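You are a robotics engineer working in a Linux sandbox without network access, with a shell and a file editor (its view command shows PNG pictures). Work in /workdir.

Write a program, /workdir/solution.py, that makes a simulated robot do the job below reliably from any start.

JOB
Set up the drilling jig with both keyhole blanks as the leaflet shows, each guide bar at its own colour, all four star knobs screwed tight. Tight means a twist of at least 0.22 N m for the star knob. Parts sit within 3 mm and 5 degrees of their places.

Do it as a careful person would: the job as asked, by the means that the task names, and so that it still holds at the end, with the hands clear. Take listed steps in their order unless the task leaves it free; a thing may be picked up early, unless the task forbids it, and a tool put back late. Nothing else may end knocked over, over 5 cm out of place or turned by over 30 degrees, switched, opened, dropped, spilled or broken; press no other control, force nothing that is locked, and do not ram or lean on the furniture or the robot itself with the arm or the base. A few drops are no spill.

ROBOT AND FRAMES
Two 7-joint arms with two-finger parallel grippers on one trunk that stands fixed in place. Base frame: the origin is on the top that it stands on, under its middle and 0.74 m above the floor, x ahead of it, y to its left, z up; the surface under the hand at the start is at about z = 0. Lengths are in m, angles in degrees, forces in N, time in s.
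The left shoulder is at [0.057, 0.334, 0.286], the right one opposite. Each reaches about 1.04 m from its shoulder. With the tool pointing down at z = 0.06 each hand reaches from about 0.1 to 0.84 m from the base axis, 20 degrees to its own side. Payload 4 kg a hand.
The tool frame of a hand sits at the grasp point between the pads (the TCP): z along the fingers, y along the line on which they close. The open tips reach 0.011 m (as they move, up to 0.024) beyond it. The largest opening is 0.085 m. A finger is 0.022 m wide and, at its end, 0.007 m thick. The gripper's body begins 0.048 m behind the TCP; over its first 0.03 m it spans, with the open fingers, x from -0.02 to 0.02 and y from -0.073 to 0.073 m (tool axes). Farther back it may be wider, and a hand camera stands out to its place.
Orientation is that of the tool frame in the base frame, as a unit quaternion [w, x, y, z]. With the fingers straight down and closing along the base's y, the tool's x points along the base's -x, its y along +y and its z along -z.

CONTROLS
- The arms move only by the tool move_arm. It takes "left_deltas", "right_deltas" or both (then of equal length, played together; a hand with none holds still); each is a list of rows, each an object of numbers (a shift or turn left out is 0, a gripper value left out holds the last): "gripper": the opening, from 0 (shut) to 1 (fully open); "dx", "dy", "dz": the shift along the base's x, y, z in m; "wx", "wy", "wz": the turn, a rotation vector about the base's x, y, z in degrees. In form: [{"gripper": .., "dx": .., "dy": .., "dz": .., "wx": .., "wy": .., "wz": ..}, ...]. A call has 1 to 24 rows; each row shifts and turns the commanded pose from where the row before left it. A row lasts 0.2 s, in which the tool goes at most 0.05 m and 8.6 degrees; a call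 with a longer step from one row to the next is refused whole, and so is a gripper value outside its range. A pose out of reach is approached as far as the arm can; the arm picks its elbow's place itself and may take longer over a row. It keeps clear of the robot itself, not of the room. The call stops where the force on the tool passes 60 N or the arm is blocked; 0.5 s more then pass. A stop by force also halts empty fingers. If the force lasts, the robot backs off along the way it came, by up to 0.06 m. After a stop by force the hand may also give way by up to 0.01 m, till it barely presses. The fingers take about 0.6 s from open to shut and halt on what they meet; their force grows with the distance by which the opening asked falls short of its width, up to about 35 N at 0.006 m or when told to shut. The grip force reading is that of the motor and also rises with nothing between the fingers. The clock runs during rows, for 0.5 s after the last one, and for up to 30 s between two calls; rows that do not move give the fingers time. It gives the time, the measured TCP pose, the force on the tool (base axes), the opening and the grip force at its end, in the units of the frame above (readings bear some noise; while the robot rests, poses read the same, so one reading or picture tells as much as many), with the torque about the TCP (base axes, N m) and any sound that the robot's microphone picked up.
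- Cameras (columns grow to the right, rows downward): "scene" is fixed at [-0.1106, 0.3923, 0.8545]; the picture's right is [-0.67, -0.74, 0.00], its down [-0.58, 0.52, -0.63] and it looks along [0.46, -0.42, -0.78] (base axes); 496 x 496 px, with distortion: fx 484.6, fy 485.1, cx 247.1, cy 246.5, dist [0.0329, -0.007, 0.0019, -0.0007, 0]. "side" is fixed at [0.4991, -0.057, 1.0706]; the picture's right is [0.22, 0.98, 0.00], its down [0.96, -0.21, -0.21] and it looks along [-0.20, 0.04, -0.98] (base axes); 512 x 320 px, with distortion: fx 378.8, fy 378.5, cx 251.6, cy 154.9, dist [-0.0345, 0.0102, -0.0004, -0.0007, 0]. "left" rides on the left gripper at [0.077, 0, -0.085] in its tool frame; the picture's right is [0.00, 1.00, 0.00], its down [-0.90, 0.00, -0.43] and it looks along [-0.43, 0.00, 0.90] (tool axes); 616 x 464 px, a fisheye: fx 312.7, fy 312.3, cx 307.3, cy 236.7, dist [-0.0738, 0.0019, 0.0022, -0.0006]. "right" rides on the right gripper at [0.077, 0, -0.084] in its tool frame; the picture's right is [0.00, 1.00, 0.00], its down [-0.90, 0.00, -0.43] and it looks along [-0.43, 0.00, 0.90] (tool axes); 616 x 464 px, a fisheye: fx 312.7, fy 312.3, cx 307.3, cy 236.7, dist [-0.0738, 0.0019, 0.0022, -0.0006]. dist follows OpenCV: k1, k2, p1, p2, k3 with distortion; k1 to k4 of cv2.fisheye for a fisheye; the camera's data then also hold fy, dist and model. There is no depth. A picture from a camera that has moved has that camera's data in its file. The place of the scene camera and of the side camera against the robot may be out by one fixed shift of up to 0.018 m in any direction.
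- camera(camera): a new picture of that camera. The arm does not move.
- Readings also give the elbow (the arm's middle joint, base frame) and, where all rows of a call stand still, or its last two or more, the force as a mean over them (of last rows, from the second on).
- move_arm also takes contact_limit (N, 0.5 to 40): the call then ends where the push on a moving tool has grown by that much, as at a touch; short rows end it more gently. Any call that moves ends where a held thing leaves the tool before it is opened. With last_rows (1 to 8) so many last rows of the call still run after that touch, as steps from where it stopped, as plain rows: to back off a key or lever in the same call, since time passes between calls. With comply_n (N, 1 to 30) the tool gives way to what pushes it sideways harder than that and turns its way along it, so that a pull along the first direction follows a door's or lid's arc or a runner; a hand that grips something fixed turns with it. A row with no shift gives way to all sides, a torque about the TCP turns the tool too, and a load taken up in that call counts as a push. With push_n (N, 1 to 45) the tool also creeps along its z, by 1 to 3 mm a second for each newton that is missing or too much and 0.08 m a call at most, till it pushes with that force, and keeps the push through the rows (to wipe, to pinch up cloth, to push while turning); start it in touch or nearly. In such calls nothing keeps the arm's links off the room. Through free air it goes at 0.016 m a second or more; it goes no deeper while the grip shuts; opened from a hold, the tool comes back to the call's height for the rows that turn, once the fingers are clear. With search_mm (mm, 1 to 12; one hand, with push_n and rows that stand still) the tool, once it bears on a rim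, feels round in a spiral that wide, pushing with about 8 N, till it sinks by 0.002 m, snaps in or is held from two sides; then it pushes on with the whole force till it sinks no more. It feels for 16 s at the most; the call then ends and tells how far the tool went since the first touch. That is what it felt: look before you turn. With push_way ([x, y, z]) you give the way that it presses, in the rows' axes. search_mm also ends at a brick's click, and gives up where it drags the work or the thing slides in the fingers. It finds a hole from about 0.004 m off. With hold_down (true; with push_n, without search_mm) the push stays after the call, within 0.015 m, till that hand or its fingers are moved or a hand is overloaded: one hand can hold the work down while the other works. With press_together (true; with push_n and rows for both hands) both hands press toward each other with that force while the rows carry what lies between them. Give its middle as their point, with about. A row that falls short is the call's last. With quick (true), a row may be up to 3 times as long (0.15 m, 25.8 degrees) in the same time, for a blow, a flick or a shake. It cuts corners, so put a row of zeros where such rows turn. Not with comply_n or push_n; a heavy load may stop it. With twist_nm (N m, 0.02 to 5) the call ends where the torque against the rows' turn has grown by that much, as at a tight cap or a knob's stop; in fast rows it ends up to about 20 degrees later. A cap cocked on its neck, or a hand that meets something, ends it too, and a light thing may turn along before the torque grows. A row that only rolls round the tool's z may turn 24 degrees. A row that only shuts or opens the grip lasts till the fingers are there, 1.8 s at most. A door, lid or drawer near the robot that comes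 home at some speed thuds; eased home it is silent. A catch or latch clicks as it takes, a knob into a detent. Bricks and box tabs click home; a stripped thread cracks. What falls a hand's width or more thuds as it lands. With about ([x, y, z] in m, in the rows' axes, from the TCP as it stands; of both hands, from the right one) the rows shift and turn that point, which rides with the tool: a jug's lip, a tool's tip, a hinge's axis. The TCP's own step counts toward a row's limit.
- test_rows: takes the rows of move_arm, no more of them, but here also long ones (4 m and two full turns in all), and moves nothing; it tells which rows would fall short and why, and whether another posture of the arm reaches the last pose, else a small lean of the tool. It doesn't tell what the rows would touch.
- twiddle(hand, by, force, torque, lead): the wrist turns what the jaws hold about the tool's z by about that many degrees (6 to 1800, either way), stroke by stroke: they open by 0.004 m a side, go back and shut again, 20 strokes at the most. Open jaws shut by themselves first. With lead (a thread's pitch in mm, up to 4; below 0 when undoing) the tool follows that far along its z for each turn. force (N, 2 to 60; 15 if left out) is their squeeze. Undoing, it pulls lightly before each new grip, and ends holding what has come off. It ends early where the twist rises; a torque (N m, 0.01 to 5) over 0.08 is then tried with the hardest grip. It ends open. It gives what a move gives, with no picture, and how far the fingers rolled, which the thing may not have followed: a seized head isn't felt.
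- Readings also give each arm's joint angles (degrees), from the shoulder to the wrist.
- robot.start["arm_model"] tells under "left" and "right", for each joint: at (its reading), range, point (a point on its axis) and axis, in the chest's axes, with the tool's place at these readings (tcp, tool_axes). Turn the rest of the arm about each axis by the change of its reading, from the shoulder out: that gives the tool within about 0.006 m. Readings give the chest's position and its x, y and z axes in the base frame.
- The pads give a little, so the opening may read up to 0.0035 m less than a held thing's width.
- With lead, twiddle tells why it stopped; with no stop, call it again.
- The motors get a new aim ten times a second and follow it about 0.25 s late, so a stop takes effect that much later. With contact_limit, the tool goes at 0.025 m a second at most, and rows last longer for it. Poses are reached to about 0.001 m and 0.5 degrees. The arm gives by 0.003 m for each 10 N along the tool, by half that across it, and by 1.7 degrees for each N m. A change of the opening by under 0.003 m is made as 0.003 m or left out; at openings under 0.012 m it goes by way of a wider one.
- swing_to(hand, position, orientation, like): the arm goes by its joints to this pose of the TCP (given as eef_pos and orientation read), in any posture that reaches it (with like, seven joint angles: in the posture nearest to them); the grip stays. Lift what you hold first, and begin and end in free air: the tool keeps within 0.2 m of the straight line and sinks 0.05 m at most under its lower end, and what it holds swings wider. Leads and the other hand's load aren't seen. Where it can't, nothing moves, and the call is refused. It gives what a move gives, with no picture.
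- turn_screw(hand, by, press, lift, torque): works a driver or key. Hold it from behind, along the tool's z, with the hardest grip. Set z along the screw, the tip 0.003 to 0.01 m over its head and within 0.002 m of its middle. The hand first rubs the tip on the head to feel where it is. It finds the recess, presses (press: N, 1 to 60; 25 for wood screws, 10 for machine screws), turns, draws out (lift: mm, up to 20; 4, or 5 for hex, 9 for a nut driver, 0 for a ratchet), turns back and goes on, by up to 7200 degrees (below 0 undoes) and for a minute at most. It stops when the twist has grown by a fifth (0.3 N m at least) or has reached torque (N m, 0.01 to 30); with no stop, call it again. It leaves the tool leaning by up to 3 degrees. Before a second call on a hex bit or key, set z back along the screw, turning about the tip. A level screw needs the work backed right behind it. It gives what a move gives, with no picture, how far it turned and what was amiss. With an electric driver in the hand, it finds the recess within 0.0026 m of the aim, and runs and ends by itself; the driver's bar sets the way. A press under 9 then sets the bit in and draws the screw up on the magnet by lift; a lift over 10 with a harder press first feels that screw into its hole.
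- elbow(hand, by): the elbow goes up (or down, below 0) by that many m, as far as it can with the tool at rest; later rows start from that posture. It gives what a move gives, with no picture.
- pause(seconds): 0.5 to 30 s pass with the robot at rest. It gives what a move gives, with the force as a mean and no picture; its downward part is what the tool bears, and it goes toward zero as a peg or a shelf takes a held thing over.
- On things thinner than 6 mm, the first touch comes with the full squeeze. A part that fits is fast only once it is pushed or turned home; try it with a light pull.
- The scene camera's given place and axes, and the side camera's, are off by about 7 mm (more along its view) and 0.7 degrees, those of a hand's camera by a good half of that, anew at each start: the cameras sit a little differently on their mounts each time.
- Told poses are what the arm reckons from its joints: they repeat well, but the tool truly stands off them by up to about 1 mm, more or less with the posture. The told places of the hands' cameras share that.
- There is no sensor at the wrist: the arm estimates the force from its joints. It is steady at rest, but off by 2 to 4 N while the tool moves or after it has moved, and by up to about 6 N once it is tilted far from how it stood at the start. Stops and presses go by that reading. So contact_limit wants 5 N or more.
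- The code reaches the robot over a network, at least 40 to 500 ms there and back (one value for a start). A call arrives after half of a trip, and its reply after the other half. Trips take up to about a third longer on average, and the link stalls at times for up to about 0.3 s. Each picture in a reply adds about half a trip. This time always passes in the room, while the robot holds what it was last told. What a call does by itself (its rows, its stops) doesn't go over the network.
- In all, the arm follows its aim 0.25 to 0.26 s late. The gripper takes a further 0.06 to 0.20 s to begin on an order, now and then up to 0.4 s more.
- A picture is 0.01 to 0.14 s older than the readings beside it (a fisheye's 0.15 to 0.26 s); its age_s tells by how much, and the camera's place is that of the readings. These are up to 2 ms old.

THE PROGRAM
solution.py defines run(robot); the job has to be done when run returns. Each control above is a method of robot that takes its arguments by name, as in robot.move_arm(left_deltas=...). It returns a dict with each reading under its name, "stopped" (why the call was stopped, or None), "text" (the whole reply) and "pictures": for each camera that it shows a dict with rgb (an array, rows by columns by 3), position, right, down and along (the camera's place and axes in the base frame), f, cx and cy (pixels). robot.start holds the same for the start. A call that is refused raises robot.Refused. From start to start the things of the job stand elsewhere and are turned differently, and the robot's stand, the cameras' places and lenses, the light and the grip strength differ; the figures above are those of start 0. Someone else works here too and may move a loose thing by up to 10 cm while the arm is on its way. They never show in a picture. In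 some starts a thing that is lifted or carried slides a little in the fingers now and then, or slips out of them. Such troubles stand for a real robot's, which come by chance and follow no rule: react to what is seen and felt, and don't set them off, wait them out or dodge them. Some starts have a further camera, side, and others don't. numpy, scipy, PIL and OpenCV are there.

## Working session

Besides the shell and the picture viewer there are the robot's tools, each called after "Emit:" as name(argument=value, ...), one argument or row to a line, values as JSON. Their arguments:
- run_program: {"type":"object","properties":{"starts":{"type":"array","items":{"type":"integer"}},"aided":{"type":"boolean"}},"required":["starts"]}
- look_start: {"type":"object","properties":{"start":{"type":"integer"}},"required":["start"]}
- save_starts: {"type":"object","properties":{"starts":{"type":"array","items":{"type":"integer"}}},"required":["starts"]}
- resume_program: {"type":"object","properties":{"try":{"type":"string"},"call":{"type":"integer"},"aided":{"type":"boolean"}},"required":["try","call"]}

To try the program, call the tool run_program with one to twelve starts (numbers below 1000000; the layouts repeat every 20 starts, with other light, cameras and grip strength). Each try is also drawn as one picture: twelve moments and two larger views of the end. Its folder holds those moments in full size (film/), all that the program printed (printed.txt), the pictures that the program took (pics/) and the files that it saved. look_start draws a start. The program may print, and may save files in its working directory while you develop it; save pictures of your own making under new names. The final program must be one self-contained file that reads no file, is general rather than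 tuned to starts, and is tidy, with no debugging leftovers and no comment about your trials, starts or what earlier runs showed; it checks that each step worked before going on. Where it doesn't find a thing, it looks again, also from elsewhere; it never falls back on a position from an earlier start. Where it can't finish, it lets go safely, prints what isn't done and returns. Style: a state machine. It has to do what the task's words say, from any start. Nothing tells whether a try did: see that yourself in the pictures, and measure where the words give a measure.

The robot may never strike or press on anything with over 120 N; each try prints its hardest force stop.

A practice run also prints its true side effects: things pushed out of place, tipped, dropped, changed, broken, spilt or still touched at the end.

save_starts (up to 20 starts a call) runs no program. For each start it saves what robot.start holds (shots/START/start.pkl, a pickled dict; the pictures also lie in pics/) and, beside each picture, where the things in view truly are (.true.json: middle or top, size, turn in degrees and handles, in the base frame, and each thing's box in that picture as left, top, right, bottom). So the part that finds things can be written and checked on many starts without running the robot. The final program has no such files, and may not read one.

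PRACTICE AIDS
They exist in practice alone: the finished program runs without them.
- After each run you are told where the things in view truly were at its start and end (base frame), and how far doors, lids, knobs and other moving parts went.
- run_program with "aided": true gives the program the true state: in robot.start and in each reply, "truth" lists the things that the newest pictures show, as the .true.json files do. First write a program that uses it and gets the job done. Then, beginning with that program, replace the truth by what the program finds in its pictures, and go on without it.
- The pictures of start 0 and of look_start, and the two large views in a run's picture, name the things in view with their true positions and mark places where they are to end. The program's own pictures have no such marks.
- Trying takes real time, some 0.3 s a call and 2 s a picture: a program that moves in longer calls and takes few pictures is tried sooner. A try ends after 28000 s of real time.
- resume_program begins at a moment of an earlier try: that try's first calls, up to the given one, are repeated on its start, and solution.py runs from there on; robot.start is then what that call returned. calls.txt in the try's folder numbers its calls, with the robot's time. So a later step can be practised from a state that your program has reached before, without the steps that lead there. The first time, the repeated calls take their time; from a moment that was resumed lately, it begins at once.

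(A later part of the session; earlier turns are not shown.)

```bash
cd /workdir; cat src/7*
```

```text
# ---------------------------------------------------------------- how parts are gripped

Grip = namedtuple("Grip", "tool width gap cost")            # tool: in the part's frame; gap: the room beside each pad
Plan = namedtuple("Plan", "cost arm grip source goal")      # source, goal: the part's pose when taken and when let go
Sighting = namedtuple("Sighting", "pose clutter neighbours")
HOVER = shift(z=0.05)
HALF_FINGER = 11 * MM
SMALL_GRIPS = {PIN: (8, 18), BUSH: (16, 10), KNOB: (30, 9.5)}       # width, and how far down the fingers go
HEADS = {PIN: 24, BUSH: 11.5, KNOB: 12}     # the length of the end by which each may be held
PIN_DIP = 1.7 * MM          # round a lying pin the fingers go this much deeper, right down on to what it lies on
FIRST_TURN = 150 * DEG      # a knob is turned this far before the fingers first let go of it


def pinch(place, yaw, pitch, width, depth, slide=0.0):
    """The tool pose with the pads on both sides of `place` and their lowest corners `depth` below it."""
    T = tool_pose((0, 0, 0), yaw, pitch)
    side = 1 if pitch >= 0 else -1
    corner = T[:3, :3] @ [side * HALF_FINGER, 0, tip_reach(width)]
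    lead = side * HALF_FINGER * max(0.0, 1 - abs(pitch) / (45 * DEG)) + slide
    T[:3, 3] = place - depth * UP - lead * np.array([np.cos(yaw), np.sin(yaw), 0]) - corner
    return T


def upright_grips(kind):
    """Grips from above."""
    pitches, slides, gap = (0, 10, -10, 20, -20, 30, -30), (0,), 3.5
    if kind is BLANK:       # one finger goes into the keyhole, the other on the sloping outer edge
        spots = [(-4.2, side * 27.5, side * 5 + flip, 0) for side in (1, -1) for flip in (0, 180)]
        width, depth, gap, pitches = 36.0, 5.5, 4.2, pitches[:3]
    elif kind in SMALL_GRIPS:
        spots, (width, depth) = [(0, 0, 0, 0)], SMALL_GRIPS[kind]
        slides = (0,) if kind is PIN else (0, 4, -4, 7, -7)
    else:
        spots = [(0, side * y, yaw, (y / 30) ** 2) for y in (0, 22, 28, 40, 55) for side in (1, -1) for yaw in (90, -90)]
        width, depth = np.ptp(kind.outline[:, 0]), 8.0
    return [Grip(pinch(np.array([x * MM, y * MM, kind.height]), yaw * DEG, pitch * DEG, width * MM, depth * MM, slide * MM),
                 width * MM, gap * MM, cost + abs(pitch) / 7 + abs(slide) / 3)
            for (x, y, yaw, cost), pitch, slide in itertools.product(spots, pitches, slides)]


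def toppled_grips(kind, T):
    """Grips on a small part that is tilted as at T; the leaning ones let the hand give it a quarter turn."""
    how, rest = attitude(T), resting(kind, min(TILTS[kind], key=lambda tilt: abs(np.cos(tilt * DEG) - T[2, 2])))
    width = np.ptp(apply(rest, RIMS[kind])[..., 1]) + 0.5 * MM
    axis = apply(rest, np.outer(kind.height - np.arange(0, HEADS[kind], 0.5) * MM, UP))
    place, grips, margin = axis.mean(axis=0), [], MM - PIN_DIP * (kind is PIN)
    for roll, yaw, pitch, slide in itertools.product((0, 11, -11) if kind is BUSH and how == LYING else (0,), (0, 180),
                                                     (0, 16, -16, 23, -23, 30, -30, 35, -45, -55), range(-10, 11, 2)):
        depth = min(place[2] - 1.4 * MM, 9 * MM) - (width / 2 + 11 * MM) * abs(roll) * DEG
        T = shift(*place) @ turn(x=roll * DEG) @ pinch(np.zeros(3), yaw * DEG, pitch * DEG, width, depth, slide * MM)
        across, _, along = apply(inverse(T), axis).T
        covered = 0.5 * MM * (np.minimum(tip_reach(width) - along, HALF_FINGER - np.abs(across)) > margin).sum()
        if covered >= 4.5 * MM:
            cost = abs(roll) / 4 + abs(pitch) / 20 + abs(slide) / 10 + penalty(covered, 0.012, 0)
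            grips.append(Grip(inverse(rest) @ T, width, 4 * MM, cost))
    if how == LYING and kind is not KNOB:       # by both ends, where there is no room beside it
        middle = middle_of(kind, rest)
        for yaw, pitch in itertools.product((90, -90), (0, 15, -15, 30, -30)):
            T = pinch(middle, yaw * DEG, pitch * DEG, kind.height, middle[2] - 1.4 * MM, HALF_FINGER * np.sign(pitch) * -0.5)
            grips.append(Grip(inverse(rest) @ T, kind.height, 4 * MM, 3 + abs(pitch) / 10))
    return grips


def twins(kind, T, period):
    """The poses in which the part looks as it does at T, when it may be turned by `period` about its axis."""
    ends = [T, T @ shift(z=kind.height) @ turn(x=np.pi)] if kind is PIN else [T]
    return [end @ turn(z=yaw) for end in ends for yaw in np.arange(0, 2 * np.pi - 1e-6, period or 15 * DEG)]


def holds_on(kind, T):
    """The ways to take the part at T, as (its pose, a grip)."""
    how = attitude(T)
    if kind not in RIMS:
        return [(T, grip) for grip in upright_grips(kind)]
    sources = [twin for twin in twins(kind, T, 2 * np.pi if how == LYING else kind.period) if abs((twin - T)[2, 2]) < 0.5]
    return list(itertools.product(sources, upright_grips(kind) if how == UPRIGHT else toppled_grips(kind, T)))


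def stance_cost(cell, arm, T, opening, boxes, clutter):
    """How cramped the hand is when it grips or lets go at T."""
    def terms():
        yield IMPOSSIBLE * (T[2, 2] > -0.25)
        fingers, body = apply(T, finger_points(round(opening, 4), 3 * MM)), apply(T, BODY_POINTS)
        yield penalty(fingers[:, 2].min(), 2 * MM, MM) + penalty(body[:, 2].min(), 15 * MM, 8 * MM)
        yield cell.reach_cost(arm, T)
        if clutter:
            yield sum(penalty(gap, 7 * MM, 0.5 * MM) for gap in clutter.distances(fingers))
            yield penalty(min(clutter.distances(body)), 15 * MM, 4 * MM)
        yield sum(penalty(gap, 7 * MM, 0.5 * MM) for gap in distances(fingers, boxes, 0.01))
        yield cell.body_cost(T, boxes) + penalty(body[:, 2].min() - LOW_THINGS * (clutter is None), 15 * MM, 4 * MM)
        yield cell.body_cost(HOVER @ T, boxes) + IMPOSSIBLE * (cell.reach_cost(arm, HOVER @ T) >= IMPOSSIBLE)

    for cost in itertools.accumulate(terms()):
        if cost >= IMPOSSIBLE:
            break
    return cost


def best_plan(cell, sighting, holds, goals, clutter=None, screwing=False, short=0.0):
    """The cheapest arm, hold and goal, or None.

    `clutter` is what stands round the goals; the hand needs room only down to `short` above them.
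    """
    boxes, known = cell.obstacles(), {}
    best = Plan(IMPOSSIBLE, None, None, None, None)

    def setting_cost(arm, grip, goal, roll):
        T = shift(z=short) @ goal @ grip.tool
        key = (arm.name, *np.round(T[:3].ravel(), 3))
        if key not in known:
            cost = stance_cost(cell, arm, T, grip.width + 5 * MM, boxes, clutter)
            known[key] = cost, arm.posture(T).joints[6] if cost < IMPOSSIBLE else 0.0
        cost, new_roll = known[key]
        return cost + 0.15 * abs(new_roll - roll) + screwing * 2 * abs(new_roll + arm.sense * FIRST_TURN / 2)

    picks = [(grip.cost + cell.change_cost(arm, source @ grip.tool), arm, source, grip)
             for arm in cell.arms if arm.calibrated for source, grip in holds]
    for cost, arm, source, grip in sorted(picks, key=lambda pick: pick[0]):
        if cost >= best.cost:
            break
        T = source @ grip.tool
        cost += stance_cost(cell, arm, T, grip.width + 2 * grip.gap, boxes + sighting.neighbours, sighting.clutter)
        cost += 4 * sum(np.allclose(T, failed, atol=0.1) and apart(T, failed) < 5 * MM for failed in cell.failed_grips)
        if cost < best.cost:
            roll = arm.posture(T).joints[6]
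            for goal in goals:
                total = cost + setting_cost(arm, grip, goal, roll)
                if total < best.cost:
                    best = Plan(total, arm, grip, source, goal)
    return best if best.arm else None


def seating_plan(cell, kind, sighting, seat):
    """A plan that takes the part straight to its seat, or None."""
    holds = holds_on(kind, sighting.pose)
    if kind is KNOB:        # it must be turned about the tool's own axis
        holds = [(source, grip) for source, grip in holds if attitude(source) == UPRIGHT and grip.cost == 0]
        return best_plan(cell, sighting, holds, twins(kind, seat, 0), screwing=True)
    short = 4 * MM if attitude(sighting.pose) == LYING else 0.0     # the fingertips push it the rest of the way
    return best_plan(cell, sighting, holds, twins(kind, seat, kind.period), short=short)


def touching_plan(cell, place):
    """The best arm, and its tool's pose, for putting the shut fingertips on a place given in the plate's frame."""
    boxes, options = cell.obstacles(), []
    for arm, yaw, pitch in itertools.product(cell.arms, np.arange(0, 360, 30) * DEG, np.array([0, 8, -8, 18, -18]) * DEG):
        T = tool_pose((0, 0, 0), heading(arm.aim) + yaw, pitch)
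        T[:3, 3] = apply(arm.plate, place) - T[:3, :3] @ [np.sign(pitch) * HALF_FINGER, 0, tip_reach(0.0)]
        options.append((abs(pitch) / (4 * DEG) + cell.change_cost(arm, T) + (yaw > 0), arm, T))
    best = IMPOSSIBLE, None, None
    for cost, arm, T in sorted(options, key=lambda option: option[0]):
        if cost < best[0]:
            best = min(best, (cost + stance_cost(cell, arm, T, 0.0, boxes, None), arm, T), key=lambda option: option[0])
    if best[1] is None:
        raise Setback("no hand can feel for the part")
    return best[1:]


def free_spots(cell, kind, seat, floor):
    """Places on the bare table with room for the part and the hand, the handiest first."""
    area, radius = WORK_AREA.at(cell.plate), np.linalg.norm(kind.outline, axis=1).max() * MM
    ranked, spots = [], []
    for place in floor.grid.points(0.0)[::10, ::10].reshape(-1, 1, 3):
        room = floor.distances(place)[0] - radius
        if room > 0.03 and area.distance(place)[0] < -0.05:
            hand = tool_pose(place[0] + 0.04 * UP, 0)
            slack = min(arm.posture(hand).slack for arm in cell.arms)
            ranked.append((-30 * min(room, 0.08) - 10 * min(slack, 0.05) + 5 * apart(hand, seat), pose(place[0])))
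    for _, T in sorted(ranked, key=lambda spot: spot[0]):
        if len(spots) < 5 and all(apart(T, other) > 0.05 for other in spots):
            spots.append(T)
    return spots


def relay_plan(cell, kind, sighting, seat, floor):
    """A plan that sets the part down on free table, more nearly upright if need be, from where it can go on."""
    def poses_at(spot, how):
        rest = resting(kind, 90 * how) if kind in RIMS else np.eye(4)
        return [spot @ turn(z=yaw) @ rest for yaw in np.arange(0, 360, 30) * DEG]

    def goes_on(spot, T):
        there = Sighting(T, floor, [])
        return seating_plan(cell, kind, there, seat) or (
            attitude(T) != UPRIGHT and best_plan(cell, there, holds_on(kind, T), poses_at(spot, attitude(T) - 1), floor))

    now, spots = attitude(sighting.pose), free_spots(cell, kind, seat, floor)
    for how, spot in itertools.product(range(max(now - 1, UPRIGHT), now + 1), spots):
        goals = poses_at(spot, how)
        while plan := best_plan(cell, sighting, holds_on(kind, sighting.pose), goals, floor):
            if goes_on(spot, plan.goal):
                return plan
            goals = [T for T in goals if np.linalg.norm(rotation_between(T, plan.goal)) > 40 * DEG]
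    return None
```

```bash
cd /workdir; sed -n 1,270p src/8*
```

```text
# ---------------------------------------------------------------- the job

# seat: the part's final pose in the plate's frame.  entry: how far above it the part first meets the jig.
# caught: below this height it is guided and needs no more searching.
Step = namedtuple("Step", "kind seat entry caught")


def steps(kind, places, z, entry, caught):
    return [Step(kind, shift(x * MM, y * MM, z * MM), entry * MM, caught * MM) for x, y in places]


LAYER, BAR_TOP, BUSH_SINK = 9.7, 57.0, 9.5
PIN_TOP = PIN_FOOT + PIN.height / MM
LEAFLET_STEPS = (
    steps(PIN, PIN_HOLES, PIN_FOOT, PLATE_TOP - PIN_FOOT, 8)
    + steps(STRIP, [(x, 0) for x in ROW.values()], PLATE_TOP, STUD_TOP - PLATE_TOP, 3)
    + [step for z in PLATE_TOP + LAYER * np.array([1, 2]) for step in steps(BLANK, [(1.0, 0)], z, PIN_TOP - z, 2)]
    + [step for colour, x in ROW.items() for step in steps(BARS[colour], [(x, 0)], BAR_TOP - 29, STUD_TOP - BAR_TOP + 29, 3)]
    + steps(BUSH, [(x, side * BUSH_Y[colour]) for colour, x in ROW.items() for side in (1, -1)],
            BAR_TOP - BUSH_SINK, BUSH_SINK, 6)
    + steps(KNOB, STUDS, BAR_TOP, STUD_TOP - BAR_TOP, 9))

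SURVEY_PLACES = [(x, y) for y in (0.33, 0.1, -0.15, -0.4) for x in (-0.15, 0.15)]
IN_HAND = np.array([2 * MM, 0.4 * MM, 1 * MM, 0.005, 0.02, 0.005])      # how freely a held thing is fitted, tool axes
SLIDES = 0.0, 6 * MM, -6 * MM       # along the pads, from where it is sought
PLATE_PLAY = np.array([0.8 * MM, 0.8 * MM, 0.4 * MM, 0.001, 0.001, 0.004])
PUSH_FITS = 25, 45      # N, for pins and bushes
THREAD_PITCH = 1.25     # mm
TIGHT = 0.45            # N m, twice what the job asks for
MOST_SETBACKS = 14      # for one part

Lead = namedtuple("Lead", "kind place")     # something worth a close look


class State(Enum):
    CALIBRATE = auto()
    SURVEY = auto()
    NEXT_STEP = auto()
    FIND = auto()
    STUDY = auto()
    PLAN = auto()
    MAKE_ROOM = auto()
    PICK = auto()
    LINE_UP = auto()
    SEAT = auto()
    START_THREAD = auto()
    TIGHTEN = auto()
    REGRIP = auto()
    SET_DOWN = auto()
    LET_GO = auto()
    CHECK = auto()
    RECOVER = auto()
    FINISH = auto()
    STOPPED = auto()


class Job:
    """The state machine: each state is a method that gives the next state."""

    def __init__(self, robot):
        self.robot, self.cell = robot, Cell(robot)
        self.todo = list(LEAFLET_STEPS)
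        self.album, self.leads = [], {}     # the pictures of the last survey; for each kind, where to look
        self.dismissed = []     # places at which the part that is sought has proved not to be
        self.picture = self.sighting = self.plan_made = None
        self.block = None       # the pose of the pins' block
        self.in_block = False   # the part is a pin that stands in that block
        self.held = None        # the pose of the part in the tool's frame
        self.home = None        # the tool's pose with that part seated
        self.relaying = False   # the part is on its way to the table, not to the jig
        self.unchecked = False  # a part has been let go on the jig, but not yet judged
        self.above = 0.0        # how much too high a small part was last felt to stand
        self.tight = False      # the part is a knob that has taken the full twist
        self.mishap = False     # something has been lost from the fingers, so parts may lie anyhow
        self.setbacks = self.surveys = 0

    def run(self, state=State.CALIBRATE):
        while state is not State.STOPPED:
            try:
                state = getattr(self, state.name.lower())()
            except Setback as setback:
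                print(f"{state.name}: {setback}")
                state = State.RECOVER
            checkpoint(self, state)  # DEV

    @property
    def step(self):
        return self.todo[0]

    @property
    def arm(self):
        return self.cell.arm

    def screens(self):
        """What hides the table, or shows colours that are not those of loose parts."""
        return self.cell.furniture() + placed(self.cell.jig, self.cell.plate)

    def ground(self):
        """The screens, and what else a small part is known to be able to lie on."""
        return self.screens() + (placed(PIN_BLOCK.solids, self.block) if self.step.kind is PIN and self.block is not None else [])

    # ------------------------------------------------------------ getting to know the table

    def calibrate(self):
        """Find the plate, then learn above it how each hand's camera sits."""
        cell, pictures = self.cell, self.robot.start["pictures"]
        if not any(arm.calibrated for arm in cell.arms):
            if self.setbacks:
                for arm in cell.arms:
                    arm.glide(shift(z=0.015) @ arm.aim @ turn(z=-arm.sense * np.sign(arm.joints[6]) * 50 * DEG))
                pictures = {name: self.robot.camera(camera=name)["pictures"][name] for name in pictures}
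            found = [hit for data in pictures.values() for hit in spot_plate(Picture(data), Grid((0.3, 0), 0.8, 4 * MM))]
            if not found:
                raise Setback("the plate isn't in sight")
            cell.plate = max(found, key=lambda hit: hit[0])[1]
        for arm in cell.arms:
            if not arm.calibrated:
                self.album += cell.calibrate(arm)
        return State.SURVEY

    def lookouts(self, near):
        """Places from above which the table can be seen, the nearest first; they differ in each survey."""
        places = [np.r_[place + self.cell.random.normal(0, 0.04 * min(self.surveys, 2), 2), 0] for place in SURVEY_PLACES]
        return sorted(apply(self.cell.plate, places), key=lambda place: np.linalg.norm(place - near))

    def survey(self):
        """Look over the whole table from high up."""
        cell = self.cell
        if self.surveys:
            self.album = []
        for place in self.lookouts(self.arm.shoulder):
            try:
                self.album.append(cell.view(place, 0.38))
            except Setback as setback:
                print("survey:", setback)
        cell.leaflets = cell.leaflets or find_leaflets(self.album, cell.plate, cell.furniture())
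        self.leads, self.dismissed, self.surveys = {}, [], self.surveys + 1
        return State.FIND if self.surveys > 1 else State.NEXT_STEP

    def surveyed(self, kind):
        """Where the survey shows something like this kind, the likeliest first."""
        area, spacing = WORK_AREA.at(self.cell.plate), 0.02 if kind in RIMS else 0.035
        pitch = (1.5 if kind is PIN else 2.5) * MM
        hits = [(score, T) for picture in self.album
                for score, T in spot(kind, picture, Grid(picture.eye, 0.3, pitch), self.screens(), 0.45, self.mishap)
                if area.distance(T[None, :3, 3])[0] < 0]
        ranked = sorted(((score + 0.02 * sum(apart(T, other) < spacing for _, other in hits)
                          - max(0.0, apart(T, self.cell.plate) - 0.4), T) for score, T in hits), key=lambda hit: -hit[0])
        kept = []
        for _, T in ranked:
            if all(apart(T, other) > spacing for other in kept):
                kept.append(T)
        return [Lead(kind, T[:3, 3]) for T in kept[:7]]

    def leads_to(self, kind):
        if kind not in self.leads:
            sought = [kind] if kind is not PIN else [PIN_BLOCK, PIN] if self.surveys > 1 else [PIN_BLOCK]
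            self.leads[kind] = [lead for each in sought for lead in self.surveyed(each)]
        return self.leads[kind]

    def strike_off(self, sought, T):
        """Forget the leads that point to the thing at T."""
        leads, within = self.leads_to(self.step.kind), np.inf if sought is PIN_BLOCK else 0.02
        leads[:] = [lead for lead in leads if lead.kind is not sought or apart(pose(lead.place), T) > within]

    def expect(self, place):
        """Look for the part near this place next; a stray pin waits until those in the block are out of the way."""
        kind = self.step.kind
        leads = self.leads_to(kind)
        leads.insert(sum(lead.kind is PIN_BLOCK for lead in leads), Lead(kind, place * [1, 1, 0]))
        self.dismissed = []

    # ------------------------------------------------------------ finding one part

    def next_step(self):
        self.setbacks, self.dismissed, self.cell.failed_grips, self.tight = 0, [], [], False
        if not self.todo:
            return State.FINISH
        note(f"== {len(LEAFLET_STEPS) - len(self.todo)} {self.step.kind.name} call {self.robot.n}")  # DEV
        return State.FIND

    def is_new(self, kind, T):
        return all(apart(pose(middle_of(kind, T)), pose(place)) > 0.01 for place in self.dismissed)

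    def find(self):
        """Look closely at the likeliest place for the next part."""
        kind, cell = self.step.kind, self.cell
        leads = self.leads_to(kind)
        if self.setbacks > MOST_SETBACKS:
            return State.FINISH
        if not leads:
            print(f"no {kind.name} is known of; looking over the table again")
            self.setbacks += 3
            return State.SURVEY
        sought, place = lead = leads.pop(0)
        self.picture = cell.view(place, 0.2 if sought in RIMS else 0.23)
        seen = examine(sought, self.picture, place, self.ground() if sought is PIN else self.screens(), 0.15, self.mishap)
        T = next((T for T in seen if sought is PIN_BLOCK or self.is_new(sought, T)), None)
        if T is not None:
            leads.insert(0, lead)
            self.strike_off(sought, pose(middle_of(sought, T)))
            leads.insert(0, Lead(sought, middle_of(sought, T)))
        if T is None or apart(pose(leads[0].place), pose(place)) > 0.035:
            self.dismissed += [place] * (sought is not PIN_BLOCK)
            return State.FIND
        self.in_block, cell.pins = sought is PIN_BLOCK, []
        if self.in_block:
            self.block, pins = T, find_pins(self.picture, T)
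            fresh = [pin for pin in pins if self.is_new(PIN, pin)]
            if not fresh:
                leads.pop(0)
                return State.FIND
            T = fresh[self.setbacks // 2 % len(fresh)]
            cell.pins = [box.at(other) for other in pins if other is not T for box in PIN.solids]
        self.behold(T)
        doubtful = sought in RIMS and (self.mishap or self.setbacks or attitude(T) != UPRIGHT or level_of(kind, T) > 2 * MM)
        return State.STUDY if doubtful else State.PLAN

    def behold(self, T):
        """Note where the part is, and what the last close picture shows round it."""
        kind, middle = self.step.kind, middle_of(self.step.kind, T)
        knobs = [other for other in examine(KNOB, self.picture, middle, self.screens(), 0.1)
                 if apart(pose(middle_of(KNOB, other)), pose(middle)) > 0.015]
        level = level_of(kind, T) if kind in RIMS and not self.in_block else 0.0
        clutter = clutter_round(self.picture, middle, self.screens() + placed(kind.solids, T), level)
        self.sighting = Sighting(T, clutter, [box.at(other) for other in knobs for box in KNOB.solids])

    def study(self):
        """Look at a small part from two more sides, to tell which way up it is and what it lies on."""
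        kind, cell, T = self.step.kind, self.cell, self.sighting.pose
        middle, rims, pictures = middle_of(kind, T), apply(T, RIMS[kind]).reshape(-1, 3), [self.picture]
        toward = np.arctan2(*(cell.plate[:3, 3] - middle)[1::-1])
        for bearing in toward + np.array([-45, 45, 135, -135, 0, 90, -90]) * DEG:
            if len(pictures) < 3:
                try:
                    picture = cell.view(apply(planar(*middle[:2], bearing), [0.085, 0, 0]), 0.2)
                    pictures += [picture] * bool(picture.shows(rims, cell.furniture()).mean() > 0.95)
                except Setback as setback:
                    print("looking from another side:", setback)
        fit = locate(kind, pictures, middle, self.ground())
        note(f"   studied {len(pictures)} {mm(middle_of(kind, fit.pose))} tilt {np.arccos(np.clip(fit.pose[2, 2], -1, 1)) / DEG:.0f} level {level_of(kind, fit.pose) * 1e3:.1f} {fit.score:.2f}")  # DEV
        if fit.score < least_fit(kind, fit.pose) - 0.06:
            self.dismissed.append(middle)
            raise Setback(f"that is no {kind.name}, or it has been moved")
        self.behold(fit.pose)
        return State.PLAN

    def plan(self):
        self.plan_made = seating_plan(self.cell, self.step.kind, self.sighting, self.cell.plate @ self.step.seat)
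        self.relaying = self.plan_made is None
        return State.MAKE_ROOM if self.relaying else State.PICK

    def make_room(self):
        """No hand can take the part straight to its seat: find free table on which to put it for a better grip."""
        kind, seat, T = self.step.kind, self.cell.plate @ self.step.seat, self.sighting.pose
        if best_plan(self.cell, self.sighting, holds_on(kind, T), twins(kind, T, kind.period), self.sighting.clutter):
            for place in self.lookouts(T[:3, 3])[:5]:
                floor = not_bare(self.cell.view(place, 0.38), self.screens())
                self.plan_made = relay_plan(self.cell, kind, self.sighting, seat, floor)
                if self.plan_made:
                    self.setbacks += 1
                    return State.PICK
        leads = self.leads_to(kind)
        leads[:] = leads[1:] + leads[:1]
        self.dismissed += [middle_of(kind, T)] * (len(leads) > 1)
        raise Setback(f"no hand can take the {kind.name} from where it is")

    # ------------------------------------------------------------ moving one part
```

```bash
cd /workdir; sed -n 271,520p src/8*; cat dev/devhead.py dev/devtail.py
```

```text
    def pick(self):
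        """Measure the part again from just above, go down round it, shut the fingers and lift it."""
        (kind, _, entry, _), cell, (_, arm, grip, T, _) = self.step, self.cell, self.plan_made
        p = self.plan_made; note(f"   plan {arm.name} cost {p.cost:.1f} grip {show(grip.tool @ POINTING_DOWN)}" + f" relay to {show(p.goal)}" * self.relaying)  # DEV
        cell.failed_grips.append(T @ grip.tool)
        cell.travel(arm, HOVER @ T @ grip.tool, opening=grip.width + 2 * grip.gap)
        picture = cell.look()
        if self.in_block:
            fit = measure(PIN_BLOCK, picture, self.block, 3 * MM, cell.pins + placed(PIN.solids, T))
            fit = fit._replace(pose=fit.pose @ inverse(self.block) @ T)
        elif kind in RIMS:
            fit = settle(kind, [picture], T)
        else:
            fit = measure(kind, picture, T, 4 * MM, self.screens())
        note(f"   again {show(inverse(T) @ fit.pose)} {fit.score:.2f} {fit.count}")  # DEV
        spin = rotation_between(T, fit.pose)[2] * bool(kind.period or attitude(T) == LYING)
        if fit.score < (0.4 if kind is KNOB else 0.5) or apart(fit.pose, T) > 4.5 * MM or abs(spin) > 15 * DEG:
            raise Setback(f"the {kind.name} isn't where it was")
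        T = pose(np.r_[fit.pose[:2, 3], T[2, 3]], (turn(z=spin) @ T)[:3, :3])
        arm.glide(shift(z=0.035) @ T @ grip.tool)
        dip = shift(z=-PIN_DIP * (kind is PIN and attitude(T) == LYING))
        if arm.move(dip @ T @ grip.tool, 5 * MM, contact_limit=7) and (arm.T - T @ grip.tool)[2, 3] > 2 * MM:
            raise Setback("the fingers met something")
        tool = arm.T
        arm.grip(0.0)
        note(f"   gripped {arm.opening * 1e3:.1f} off {show(inverse(T @ grip.tool) @ tool)}")  # DEV
        if not self.holding():
            self.dismissed += [middle_of(kind, T)] * (arm.opening < 2 * MM)
            raise Setback(f"the fingers didn't close on the {kind.name}")
        slip = inverse(tool) @ T @ grip.tool        # the pads put right all but what lies in their plane
        self.held = shift(slip[0, 3], 0, slip[2, 3]) @ turn(y=rotation_between(np.eye(4), slip)[1]) @ inverse(grip.tool)
        self.plan_made = self.plan_made._replace(source=T)
        self.strike_off(kind, pose(middle_of(kind, T)))
        arm.rise(max(0.03, entry + 0.01))
        self.confirm_hold()
        return State.SET_DOWN if self.relaying else State.LINE_UP

    def holding(self):
        return -4.5 * MM < self.arm.opening - self.plan_made.grip.width < 2.5 * MM

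    def confirm_hold(self):
        if not self.holding():
            raise Setback(f"the {self.step.kind.name} has left the fingers")

    def load(self):
        return placed(self.step.kind.solids, self.held)

    def line_up(self):
        """Carry the part over its seat, and measure it and the plate in one picture."""
        (kind, _, entry, _), arm, cell = self.step, self.arm, self.cell
        seat = inverse(cell.plate) @ self.plan_made.goal
        self.home = arm.plate @ seat @ inverse(self.held)
        cell.travel(arm, shift(z=entry + 0.015) @ self.home, self.load())
        picture = cell.look()
        self.confirm_hold()
        in_the_way = placed(cell.jig[1:], arm.plate) + placed(self.load(), arm.T)
        plate = picture.fit(PLATE.edges, arm.plate, PLATE_PLAY, (4, 3, 2), in_the_way)
        note(f"   at seat {mm((plate.pose @ seat - arm.plate @ seat)[:3, 3])} {plate.score:.2f} {plate.count} open {arm.opening * 1e3:.1f} call {self.robot.n}")  # DEV
        if kind not in RIMS:        # it may have slid in the fingers
            fits = [picture.fit(kind.edges, arm.T @ shift(x) @ self.held, IN_HAND, (6, 4, 2), frame=arm.T) for x in SLIDES]
            part = max(fits, key=lambda fit: fit.score + 0.05 * (fit is fits[0]))
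            note(f"   held {show(inverse(arm.T) @ part.pose @ inverse(self.held))} {' '.join(f'{f.score:.2f}' for f in fits)} {part.count}")  # DEV
            if part.score > 0.6:
                self.held = inverse(arm.T) @ part.pose
            elif part.score < 0.5 and self.setbacks < 3:
                self.put_back()
                raise Setback(f"the {kind.name} isn't held as it should be")
        seen = plate.pose if plate.score > 0.8 else arm.plate
        self.home = planar(*seen[:2, 3], heading(seen)) @ seat @ inverse(self.held)
        return State.SEAT

    def height(self):
        return self.arm.T[2, 3] - self.home[2, 3]

    def seat(self):
        """Lower the part; wherever it is held up, feel round for the way on."""
        (kind, _, entry, caught), arm = self.step, self.arm
        arm.glide(shift(z=entry + 7 * MM) @ self.home)
        if kind is BLANK:       # the pins stand loose and may lean in: circling takes it past their tops
            way = np.c_[np.tile(circle(1.5 * MM, corners=8), (6, 1)), entry + np.linspace(2 * MM, -4 * MM, 48)]
            arm.follow([shift(*point) @ self.home for point in way[:-1]] + [shift(z=way[-1, 2]) @ self.home],
                       free=False, contact_limit=12)
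        for attempt in range(5):
            arm.lower(self.home[2, 3] - 3 * MM, 8)
            note(f"   down {show(arm.T @ inverse(self.home)).split(']')[1]}] {mm((arm.T - self.home)[:3, 3])} F {arm.force}")  # DEV
            self.confirm_hold()
            if kind is KNOB and self.height() < caught + 6 * MM * (attempt > self.setbacks % 3):
                return State.START_THREAD       # the hand stands higher if the knob has slid in the fingers
            if self.height() < caught:
                return State.LET_GO
            if 0 < attempt < 4:     # the first stop may be a false one
                arm.press(12, search_mm=4)
                note(f"   searched {show(arm.T @ inverse(self.home)).split(']')[1]}] {mm((arm.T - self.home)[:3, 3])} F {arm.force}")  # DEV
        raise Setback(f"the {kind.name} doesn't go home")

    def start_thread(self):
        """Turn the knob under a light push, and try it with a light pull."""
        arm = self.arm
        arm.follow([arm.aim @ turn(z=angle) for angle in np.linspace(0, FIRST_TURN, 11)[1:]], push_n=6)
        before = self.height()
        note(f"   turned {mm((arm.T - self.home)[:3, 3])} q7 {arm.joints[6] / DEG:.0f}")  # DEV
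        arm.move(shift(z=11 * MM) @ arm.aim, MM, contact_limit=12)
        arm.forget_aim()
        note(f"   pulled {mm((arm.T - self.home)[:3, 3])}")  # DEV
        self.confirm_hold()
        if self.height() > before + 3 * MM:
            raise Setback("the thread hasn't caught")
        return State.TIGHTEN if self.height() < self.step.caught else State.LET_GO

    def tighten(self):
        """Screw the knob down until it takes the full twist."""
        arm, self.held, self.unchecked, self.tight = self.arm, None, True, False
        while not self.tight:
            if self.height() < -3 * MM:
                raise Setback("the knob doesn't get tight")
            before = self.height()
            reply = arm.call("twiddle", hand=arm.name, by=1800, force=25, torque=TIGHT, lead=THREAD_PITCH)
            note(f"   twiddle {mm((arm.T - self.home)[:3, 3])} {reply['fingers rolled']} {reply['stopped']}")  # DEV
            arm.forget_aim()
            arm.shut, self.tight = False, "torque asked for" in str(reply["stopped"])
            if not self.tight and self.height() > before - 0.5 * MM:
                raise Setback("the knob doesn't go down its thread")
        return State.LET_GO

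    def regrip(self):
        """Put the open fingers round a knob that stands on its stud but isn't tight."""
        _, arm, grip, *_ = self.plan_made
        self.cell.travel(arm, shift(z=0.035) @ self.home, opening=grip.width + 12 * MM)
        arm.lower(self.home[2, 3] + max(self.above - MM, 0.0), 7)
        return State.TIGHTEN

    def set_down(self):
        """Put the part on the table, or back where it was."""
        arm, goal = self.arm, self.plan_made.goal
        T = goal @ inverse(self.held)
        self.cell.travel(arm, shift(z=0.035) @ T, self.load())
        self.confirm_hold()
        arm.lower(T[2, 3] - 8 * MM, 6)
        note(f"   set down {mm((arm.T - T)[:3, 3])}")  # DEV
        if self.in_block and (arm.T - T)[2, 3] > 8 * MM:
            arm.press(10, search_mm=4)
        self.expect(middle_of(self.step.kind, goal))
        return State.LET_GO

    def release(self):
        if self.arm.shut:
            self.arm.grip(max(self.arm.opening, self.plan_made.grip.width) + 5 * MM)
        self.held = None

    def let_go(self):
        self.unchecked = not self.relaying
        self.release()
        self.arm.rise(0.035 if self.step.kind in RIMS else 0.05)
        return State.FIND if self.relaying else State.CHECK

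    def check(self):
        """Small parts are felt for, large ones looked at; one that isn't in its place is sought again."""
        (kind, seat, *_), cell = self.step, self.cell
        place = apply(cell.plate, seat[:3, 3])
        if kind in RIMS:
            self.above = self.feel_top()
            good = -2.5 * MM < self.above < (2.8 if kind is KNOB else 1.8) * MM
            if kind is KNOB and self.above > -2.5 * MM and not (good and self.tight):
                self.setbacks += 2
                return State.REGRIP if self.setbacks <= MOST_SETBACKS else State.FINISH
        else:
            good = self.shows_seated(cell.look()) or self.shows_seated(cell.view(place, 0.24))
        self.unchecked = False
        if not good:
            self.lose(place)
            raise Setback(f"the {kind.name} isn't in its place")
        cell.jig = cell.jig + placed(kind.solids, seat)
        self.todo.pop(0)
        return State.NEXT_STEP

    def shows_seated(self, picture):
        kind, T = self.step.kind, self.arm.plate @ self.step.seat
        fit = measure(kind, picture, T, 5 * MM, placed(STUD_SOLIDS, self.arm.plate))
        note(f"   check {show(inverse(T) @ fit.pose)} {fit.score:.2f} {fit.count}")  # DEV
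        off = max(apart(fit.pose, T), abs((fit.pose - T)[2, 3]) - MM, 0.04 * abs(rotation_between(T, fit.pose)[2]))
        return fit.score > 0.5 and off < min(2.0 + 0.3 * self.setbacks, 2.8) * MM

    def feel_top(self):
        """Put the shut fingertips on the part and press it home if need be; gives how much too high it stands."""
        kind, seat, *_ = self.step
        arm, T = touching_plan(self.cell, apply(seat, kind.height * UP))
        self.cell.travel(arm, shift(z=0.017) @ T, opening=0.0)
        met = arm.lower(T[2, 3] - 4 * MM, 6)
        for force in PUSH_FITS if met and kind is not KNOB else ():
            if (arm.T - T)[2, 3] > MM:
                note(f"   high {(arm.T - T)[2, 3] * 1e3:.1f}")  # DEV
                arm.press(force)
        above = (arm.T - T)[2, 3]
        note(f"   felt {above * 1e3:.1f} {met}")  # DEV
        arm.rise(0.025)
        return above

    # ------------------------------------------------------------ trouble and the end

    def lose(self, place):
        self.mishap = True
        self.expect(place)

    def put_back(self):
        self.relaying, self.plan_made = True, self.plan_made._replace(goal=self.plan_made.source)

    def recover(self):
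        """Get the hand clear, then go on from what it holds, or look for the part again."""
        arm, self.setbacks = self.arm, self.setbacks + 1
        if self.setbacks > (MOST_SETBACKS + 4 if self.surveys else 4):
            return State.FINISH
        if arm is None:
            return State.CALIBRATE
        note(f"   recover call {self.robot.n} at {show(arm.T @ POINTING_DOWN)} open {arm.opening * 1e3:.1f}")  # DEV
        arm.forget_aim()
        low = arm.T[2, 3] < 0.14
        if self.held is not None:
            place = middle_of(self.step.kind, arm.T @ self.held)
            stuck = self.holding() and low and arm.move(HOVER @ arm.aim, 0.01, contact_limit=30)
            if not stuck and self.holding():
                if self.relaying or self.setbacks % 3 == 0 or self.setbacks > MOST_SETBACKS:
                    self.put_back()
                    return State.SET_DOWN
                return State.LINE_UP
            self.lose(place)
            self.unchecked = not self.relaying and apart(pose(place), self.plan_made.goal) < 0.01
        self.release()
        if low:
            arm.move(HOVER @ arm.aim, 0.01, contact_limit=30)
        return State.CHECK if self.unchecked else State.FIND if self.surveys else State.CALIBRATE

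    def finish(self):
        """Let go of anything still held, say what isn't done, and take the hands out of the way."""
        if self.todo:
            print("Not done:", ", ".join(step.kind.name for step in self.todo))
        actions = [self.put_down] * (self.held is not None)
        for action in actions + [partial(self.cell.park, arm) for arm in self.cell.arms if self.arm]:
            try:
                action()
            except Setback as setback:
                print("finishing:", setback)
        return State.STOPPED

    def put_down(self):
        self.arm.lower(0.02, 6)
        self.let_go()


def run(robot):
    Job(robot).run()


# DEVTOOLS
import pickle, time, os
LOG = []
def note(*a): print(*a)
def quiet():
    global note, print
    import builtins
    f = open('notes.txt', 'w')
    def note(*a): builtins.print(*a, file=f, flush=True)
    def print(*a, **k): builtins.print(*a, **k) if k else note(*a)
def mm(v): return '[' + ' '.join(f'{x * 1e3:.1f}' for x in np.ravel(v)) + ']'
def show(T): return mm(T[:3, 3]) + '[' + ' '.join(f'{x / DEG:.1f}' for x in rotation_between(np.eye(4), T)) + ']'
class Logged:
    def __init__(s, robot):
        s.r = robot; s.start = robot.start; s.Refused = robot.Refused; s.n = 0; s.f = open('log.txt', 'w')
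    def __getattr__(s, name):
        def call(**k):
            s.n += 1
            d = {a: (f"{len(v)}rows " + ' '.join(f"{q}={sum(r.get(q, 0) for r in v) * (1e3 if q[0] == 'd' else 1):.1f}" for q in ROW_KEYS) + f" g={v[0].get('gripper')}" if a.endswith('deltas') else np.round(v, 3).tolist() if isinstance(v, (list, float)) else v) for a, v in k.items()}
            try: r = getattr(s.r, name)(**k)
            except s.Refused as e:
                print(s.n, name, d, 'REFUSED', e, file=s.f, flush=True); raise
            h = k.get('hand') or k.get('camera') or ('left' if 'left_deltas' in k else 'right' if 'right_deltas' in k else getattr(s, '__dict__').get('h', 'left')); s.h = h
            if name not in ('pause', 'camera') and h + '_eef_pos' in r:
                extra = ' | '.join(l for l in r['text'].split('\n') if not l.split(':')[0].strip() in r and l.strip())
                print(s.n, f"t={r['clock']}", name, d, '->', mm(r[h + '_eef_pos']), 'F', r[h + '_wrist_force'], 'M', r[h + '_ft_torque'], 'open', r[h + '_opening'], 'q', r[h + '_joint angles'], extra, file=s.f, flush=True)
            elif name == 'camera': print(s.n, 'camera', h, file=s.f, flush=True)
            return r
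        return call

def checkpoint(job, state):
    if state in (State.NEXT_STEP,) or SAVE_ALL:
        r = job.robot
        job.robot = job.cell.robot = None
        for a in job.cell.arms: a.robot = None
        album = job.album
        for p in album: p._classes = None
        try:
            s = job.sighting; job.sighting = None
            d = dict(n=r.n, state=state.name, todo=len(job.todo), plate=job.cell.plate, leaflets=[(b.T, b.half) for b in job.cell.leaflets],
                     arms={a.name: dict(mount=a.mount, grey=a.grey, plate=a.plate, parked=a.parked, calibrated=a.calibrated) for a in job.cell.arms},
                     arm=job.cell.arm.name, mount={a.name: a.mount for a in job.cell.arms}, grey={a.name: a.grey for a in job.cell.arms})
            pickle.dump(d, open('cal.pkl', 'wb')); pickle.dump(d, open(f'ck{len(LEAFLET_STEPS) - len(job.todo):02d}.pkl', 'wb'))
        finally:
            job.robot = job.cell.robot = r; job.sighting = s
            for a in job.cell.arms: a.robot = r
SAVE_ALL = False

def run(robot):
    t0 = time.process_time()
    robot = Logged(robot); quiet()
    job = Job(robot)
    if RESUME:
        d = pickle.loads(RESUME); c = job.cell
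        robot.n = d['n']; c.plate, c.leaflets = d['plate'], [Box(*b) for b in d['leaflets']]
        for a in c.arms:
            a.__dict__.update(d['arms'][a.name])
            if a.name == d['arm']: c.arm = a
        while len(job.todo) > d['todo']:
            s = job.todo.pop(0); c.jig = c.jig + placed(s.kind.solids, s.seat)
        job.run(State.SURVEY)
    else:
        job.run()
    import builtins; builtins.print('left', len(job.todo), 'cpu', round(time.process_time() - t0))
```

```bash
cd /workdir; ls dev; cat dev/lib.py; cat dev/drops.py; cat dev/t38.py; cat dev/mk7.py; ls runs | tail -20
```

```text
ba.py
ba2.py
ba3.py
base0.py
cam.py
devhead.py
devtail.py
drops.py
dry.py
e1.py
e2.py
e3.py
e4.py
e5.py
e6.py
e7.py
he0.npy
lg
lib.py
main_survey.py
mk6.py
mk7.py
mock.py
nv
ov.py
pv.py
src_v19
src_v24
src_v29
sub.py
t1.py
t10.py
t11.py
t12.py
t13.py
t14.py
t15.py
t16.py
t17.py
t18.py
t19.py
t2.py
t20.py
t21.py
t22.py
t23.py
t24.py
t25.py
t26.py
t27.py
t28.py
t29.py
t3.py
t30.py
t31.py
t32.py
t33.py
t34.py
t35.py
t36.py
t37.py
t38.py
t4.py
t5.py
t6.py
t7.py
t8.py
t9.py
truth.py
import sys,time,glob,json,pickle,os;sys.path.insert(0,'dev')
from cam import save,grid as tile
import truth
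def start(i): return pickle.load(open(f'shots/{i}/start.pkl','rb'))
exec(''.join(open(f).read() for f in sorted(glob.glob('src/*.py'))))
exec(open('dev/devhead.py').read())
np.set_printoptions(suppress=True,precision=3,linewidth=170)
def data(f):
    p=json.load(open(f[:-4]+'.json')); p['rgb']=cv2.imread(f)[...,::-1].copy(); return p
def clsim(p):
    c=p.classes(); im=np.zeros(p.image.shape,np.float32)+60
    for k,col in dict(paper=(255,255,255),wood=(160,110,60),red=(255,0,0),blue=(0,60,255),gold=(255,255,0)).items():
        im=im*(1-c[k][...,None])+c[k][...,None]*np.array(col)
    return im.astype(np.uint8)
def album(run):
    cal=pickle.load(open(f'runs/{run}/cal.pkl','rb')); out=[]
    for f in sorted(glob.glob(f'runs/{run}/pics/*_*t.png')):
        if '/000_' in f: continue
        n='left' if 'left' in f else 'right'; d=data(f); p=Picture(d,cal['mount'][n],cal['grey'][n])
        tool=p.told@inverse(pose(CAMERA_AT,np.array([[0,1,0],[-.9026,0,-.4305],[-.4305,0,.9026]]).T))
        p.hand=placed(finger_boxes(0.085)+[PALM],tool); p.file=f; out.append(p)
    return cal['plate'],out
CAM_IN_TOOL=pose(CAMERA_AT,np.array([[0,1,0],[-.9026,0,-.4305],[-.4305,0,.9026]]).T)
def tool_of(p): return p.told@inverse(CAM_IN_TOOL)
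def pic(run,name,opening=0.085):
    cal=pickle.load(open(f'runs/{run}/cal.pkl','rb')); f=glob.glob(f'runs/{run}/pics/{name}*.png')[0]
    n='left' if 'left' in f else 'right'; p=Picture(data(f),cal['mount'][n],cal['grey'][n]); p.file=f
    p.hand=placed(finger_boxes(opening)+[PALM],tool_of(p)); p.plate=cal['arms'][n]['plate']; return p
def crop(p,P,half,k,*pts,gain=1.0):
    c=p.project(np.asarray(P,float)); o=np.round(c-half)
    u=(np.arange(2*half*k)+0.5)/k-0.5; px=o+np.stack(np.meshgrid(u,u),-1)
    im=cv2.remap(data(p.file)['rgb'],px[...,0].astype(np.float32),px[...,1].astype(np.float32),cv2.INTER_CUBIC)
    im=np.clip(im*gain,0,255).astype(np.uint8)
    for q,col in zip(pts,[(0,255,0),(255,255,0),(0,255,255),(255,0,255)]*3):
        for a in ((p.project(q)-o+0.5)*k-0.5): cv2.circle(im,tuple(np.round(a).astype(int)),1,col,-1)
    return im
def ring(T,r,x,y,z): return apply(T,np.c_[circle(r,x,y),np.full(24,z)]*MM)
def shots(run):
    calls=[int(l.split()[0]) for l in open(f'runs/{run}/log.txt') if l.split()[1]=='camera']
    fs=sorted((f for f in glob.glob(f'runs/{run}/pics/*.png') if '/000_' not in f),key=lambda f:int(os.path.basename(f).split('_')[0]))
    assert len(calls)==len(fs),(len(calls),len(fs))
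    return dict(zip(calls,[os.path.basename(f)[:-4] for f in fs]))
def picat(run,call,opening=0.085): return pic(run,shots(run)[call],opening)
def sheet(ims,cols,f='/tmp/a.png',k=1):
    ims=list(ims)+[np.zeros_like(ims[0])]*(-len(ims)%cols)
    im=np.vstack([np.hstack(ims[i:i+cols]) for i in range(0,len(ims),cols)])
    cv2.imwrite(f,cv2.resize(im,None,fx=k,fy=k,interpolation=cv2.INTER_AREA)[...,::-1])
import sys;sys.path.insert(0,'dev')
from lib import *
KINDS={k.name:k for k in (PIN,BUSH,KNOB,STRIP,BLANK,*BARS.values())}
def samples():
    out=[]
    for d in sorted(glob.glob('runs/020_*')):
        run=d[5:]; S=pickle.load(open(d+'/shots.pkl','rb'))
        fs=sorted((f for f in glob.glob(d+'/pics/*_*t.png') if '/000_' not in f),key=lambda f:int(os.path.basename(f).split('_')[0]))
        for k in range(0,len(S),3):
            name,where,place,_,_=S[k+1]; tr={}
            for s in S[k:k+3]:
                for t in s[4]:
                    if t['name']==name: tr[tuple(t['centre'])]=t
            t=min(tr.values(),key=lambda t:np.linalg.norm(np.array(t['centre'][:2])-place[:2])) if tr else None
            out.append(dict(run=run,kind=KINDS[name],where=where,place=place,truth=t,files=[os.path.basename(fs[s[3]])[:-4] for s in S[k:k+3]],all=S[k+1][4]))
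    return out
if __name__=='__main__':
    A=samples()
    for kn in ('locating pin','drill bush','star knob','bar','blank','strip'):
        print(kn,' '.join(f"{i}:{s['where'][0]}"+(f"{np.linalg.norm(np.array(s['truth']['centre'][:2])-s['place'][:2])*1e3:.0f}/z{s['truth']['centre'][2]*1e3:.0f}/t{s['truth']['tilt']:.0f}" if s['truth'] else '?') for i,s in enumerate(A) if kn in s['kind'].name))
    for kn,f in (('pin','/tmp/a.png'),('bush','/tmp/b.png'),('knob','/tmp/c.png')):
        ims=[]
        for i,s in enumerate(A):
            if kn in s['kind'].name:
                p=pic(s['run'],s['files'][1]); P=np.array(s['truth']['centre']) if s['truth'] and np.linalg.norm(np.array(s['truth']['centre'][:2])-s['place'][:2])<0.01 else s['place']
                im=crop(p,P,55,2,gain=1.3); cv2.putText(im,str(i),(3,14),0,0.5,(0,255,0)); ims.append(im)
        cv2.imwrite(f,tile(ims,6)[...,::-1])
import sys;sys.path.insert(0,'dev')
from mock import *
run='029_start87'; c=mock_cell(7,run); c.leaflets=c.found
for s in LEAFLET_STEPS[:5]: c.jig=c.jig+placed(s.kind.solids,s.seat)
j=Job(c.robot); j.cell=c; j.todo=LEAFLET_STEPS[5:]; c.arm=c.arms[1]; j.block=planar(.4799,-.0249)
calls=[n for n in shots(run) if 250<n<296]; print(calls)
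P=[picat(run,n) for n in calls[-8:-5]]; j.picture=P[0]
f=locate(PIN,P,np.array([.475,-.0437,.02]),j.ground()); T=f.pose; print(show(T),f.score); j.behold(T)
def sh(p): return p and (round(p.cost,1),p.arm.name,show(p.source@p.grip.tool@POINTING_DOWN),p.grip.width,show(p.goal))
H=holds_on(PIN,T); print(len(H), sh(best_plan(c,j.sighting,H,twins(PIN,T,0),j.sighting.clutter)))
seat=c.plate@j.step.seat; print(sh(seating_plan(c,PIN,j.sighting,seat)))
for n in calls[-5:-3]:
    floor=not_bare(picat(run,n),j.screens()); spots=free_spots(c,PIN,seat,floor); print([mm(s[:2,3]) for s in spots])
    for how in (0,1):
        G=[spots[0]@turn(z=y)@resting(PIN,90*how) for y in np.arange(0,360,30)*DEG]
        p=best_plan(c,j.sighting,H,G,floor); print(how,sh(p))
        print('   on',[bool(seating_plan(c,PIN,Sighting(g,floor,[]),seat)) for g in G[:6]])
# mk7.py RUN CK COUNT TILT: drop COUNT parts of the step's kind from a tilted hand, then do the job
import sys,pickle
run,ck,count,tilt=sys.argv[1:5]
d=pickle.load(open(f'runs/{run}/ck{ck}.pkl','rb')); print(d['n'])
open('dev/e7.py','w').write(f'''RESUME = {pickle.dumps(d)!r}
class Dropper(Job):
    left = {count}; used = []
    def plan(self):
        if not self.left: return Job.plan(self)
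        T = self.sighting.pose; kind = self.step.kind
        holds = [(s, g) for s, g in holds_on(kind, T) if -31 < rotation_between(np.eye(4), g.tool @ POINTING_DOWN)[1] / DEG < -29]
        self.plan_made = best_plan(self.cell, self.sighting, holds, twins(kind, T, kind.period), self.sighting.clutter)
        if not self.plan_made: raise Setback('no tilted grip')
        self.relaying = False
        return State.PICK
    def line_up(self):
        if not self.left: return Job.line_up(self)
        c, arm, kind = self.cell, self.arm, self.step.kind
        floors = [not_bare(p, self.screens()) for p in self.album[-8:]]
        spots = [s for f in floors for s in free_spots(c, kind, c.plate, f) if all(apart(s, u) > 0.1 for u in self.used)]
        opts = []
        for s in spots:
            for yaw in np.arange(0, 360, 20) * DEG:
                T = tool_pose(s[:3, 3] + 0.1 * UP, yaw, (30 - {tilt}) * DEG)
                opts.append((c.reach_cost(arm, T) + c.change_cost(arm, T) + c.air_cost(T) + 100 * (apply(T, BODY_POINTS)[:, 2].min() < 0.025), T))
        for cost, T in sorted(opts, key=lambda o: o[0])[:6]:
            try: c.travel(arm, T, self.load()); break
            except Setback as e: note('drop', cost, e)
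        note('dropping', show(arm.T @ self.held), 'tilt', np.arccos((arm.T @ self.held)[2, 2]) / DEG)
        self.used.append(T); self.release(); arm.call('pause', seconds=1.5); arm.rise(0.08)
        self.left -= 1; self.setbacks = 0
        if not self.left:
            self.mishap = True; return State.SURVEY
        return State.FIND
def run(robot):
    robot = Logged(robot); quiet(); job = Dropper(robot); d = pickle.loads(RESUME); c = job.cell
    robot.n = d['n']; c.plate, c.leaflets = d['plate'], [Box(*b) for b in d['leaflets']]
    for a in c.arms:
        a.__dict__.update(d['arms'][a.name])
        if a.name == d['arm']: c.arm = a
    while len(job.todo) > d['todo']:
        s = job.todo.pop(0); c.jig = c.jig + placed(s.kind.solids, s.seat)
    job.run(State.SURVEY)
''')
024_start75
024_start76
024_start77
024_start79
025_start74
026_start77
027_start63
028_start70
029_start80
029_start81
029_start82
029_start83
029_start84
029_start85
029_start86
029_start87
029_start88
029_start89
029_start91
029_start94
```

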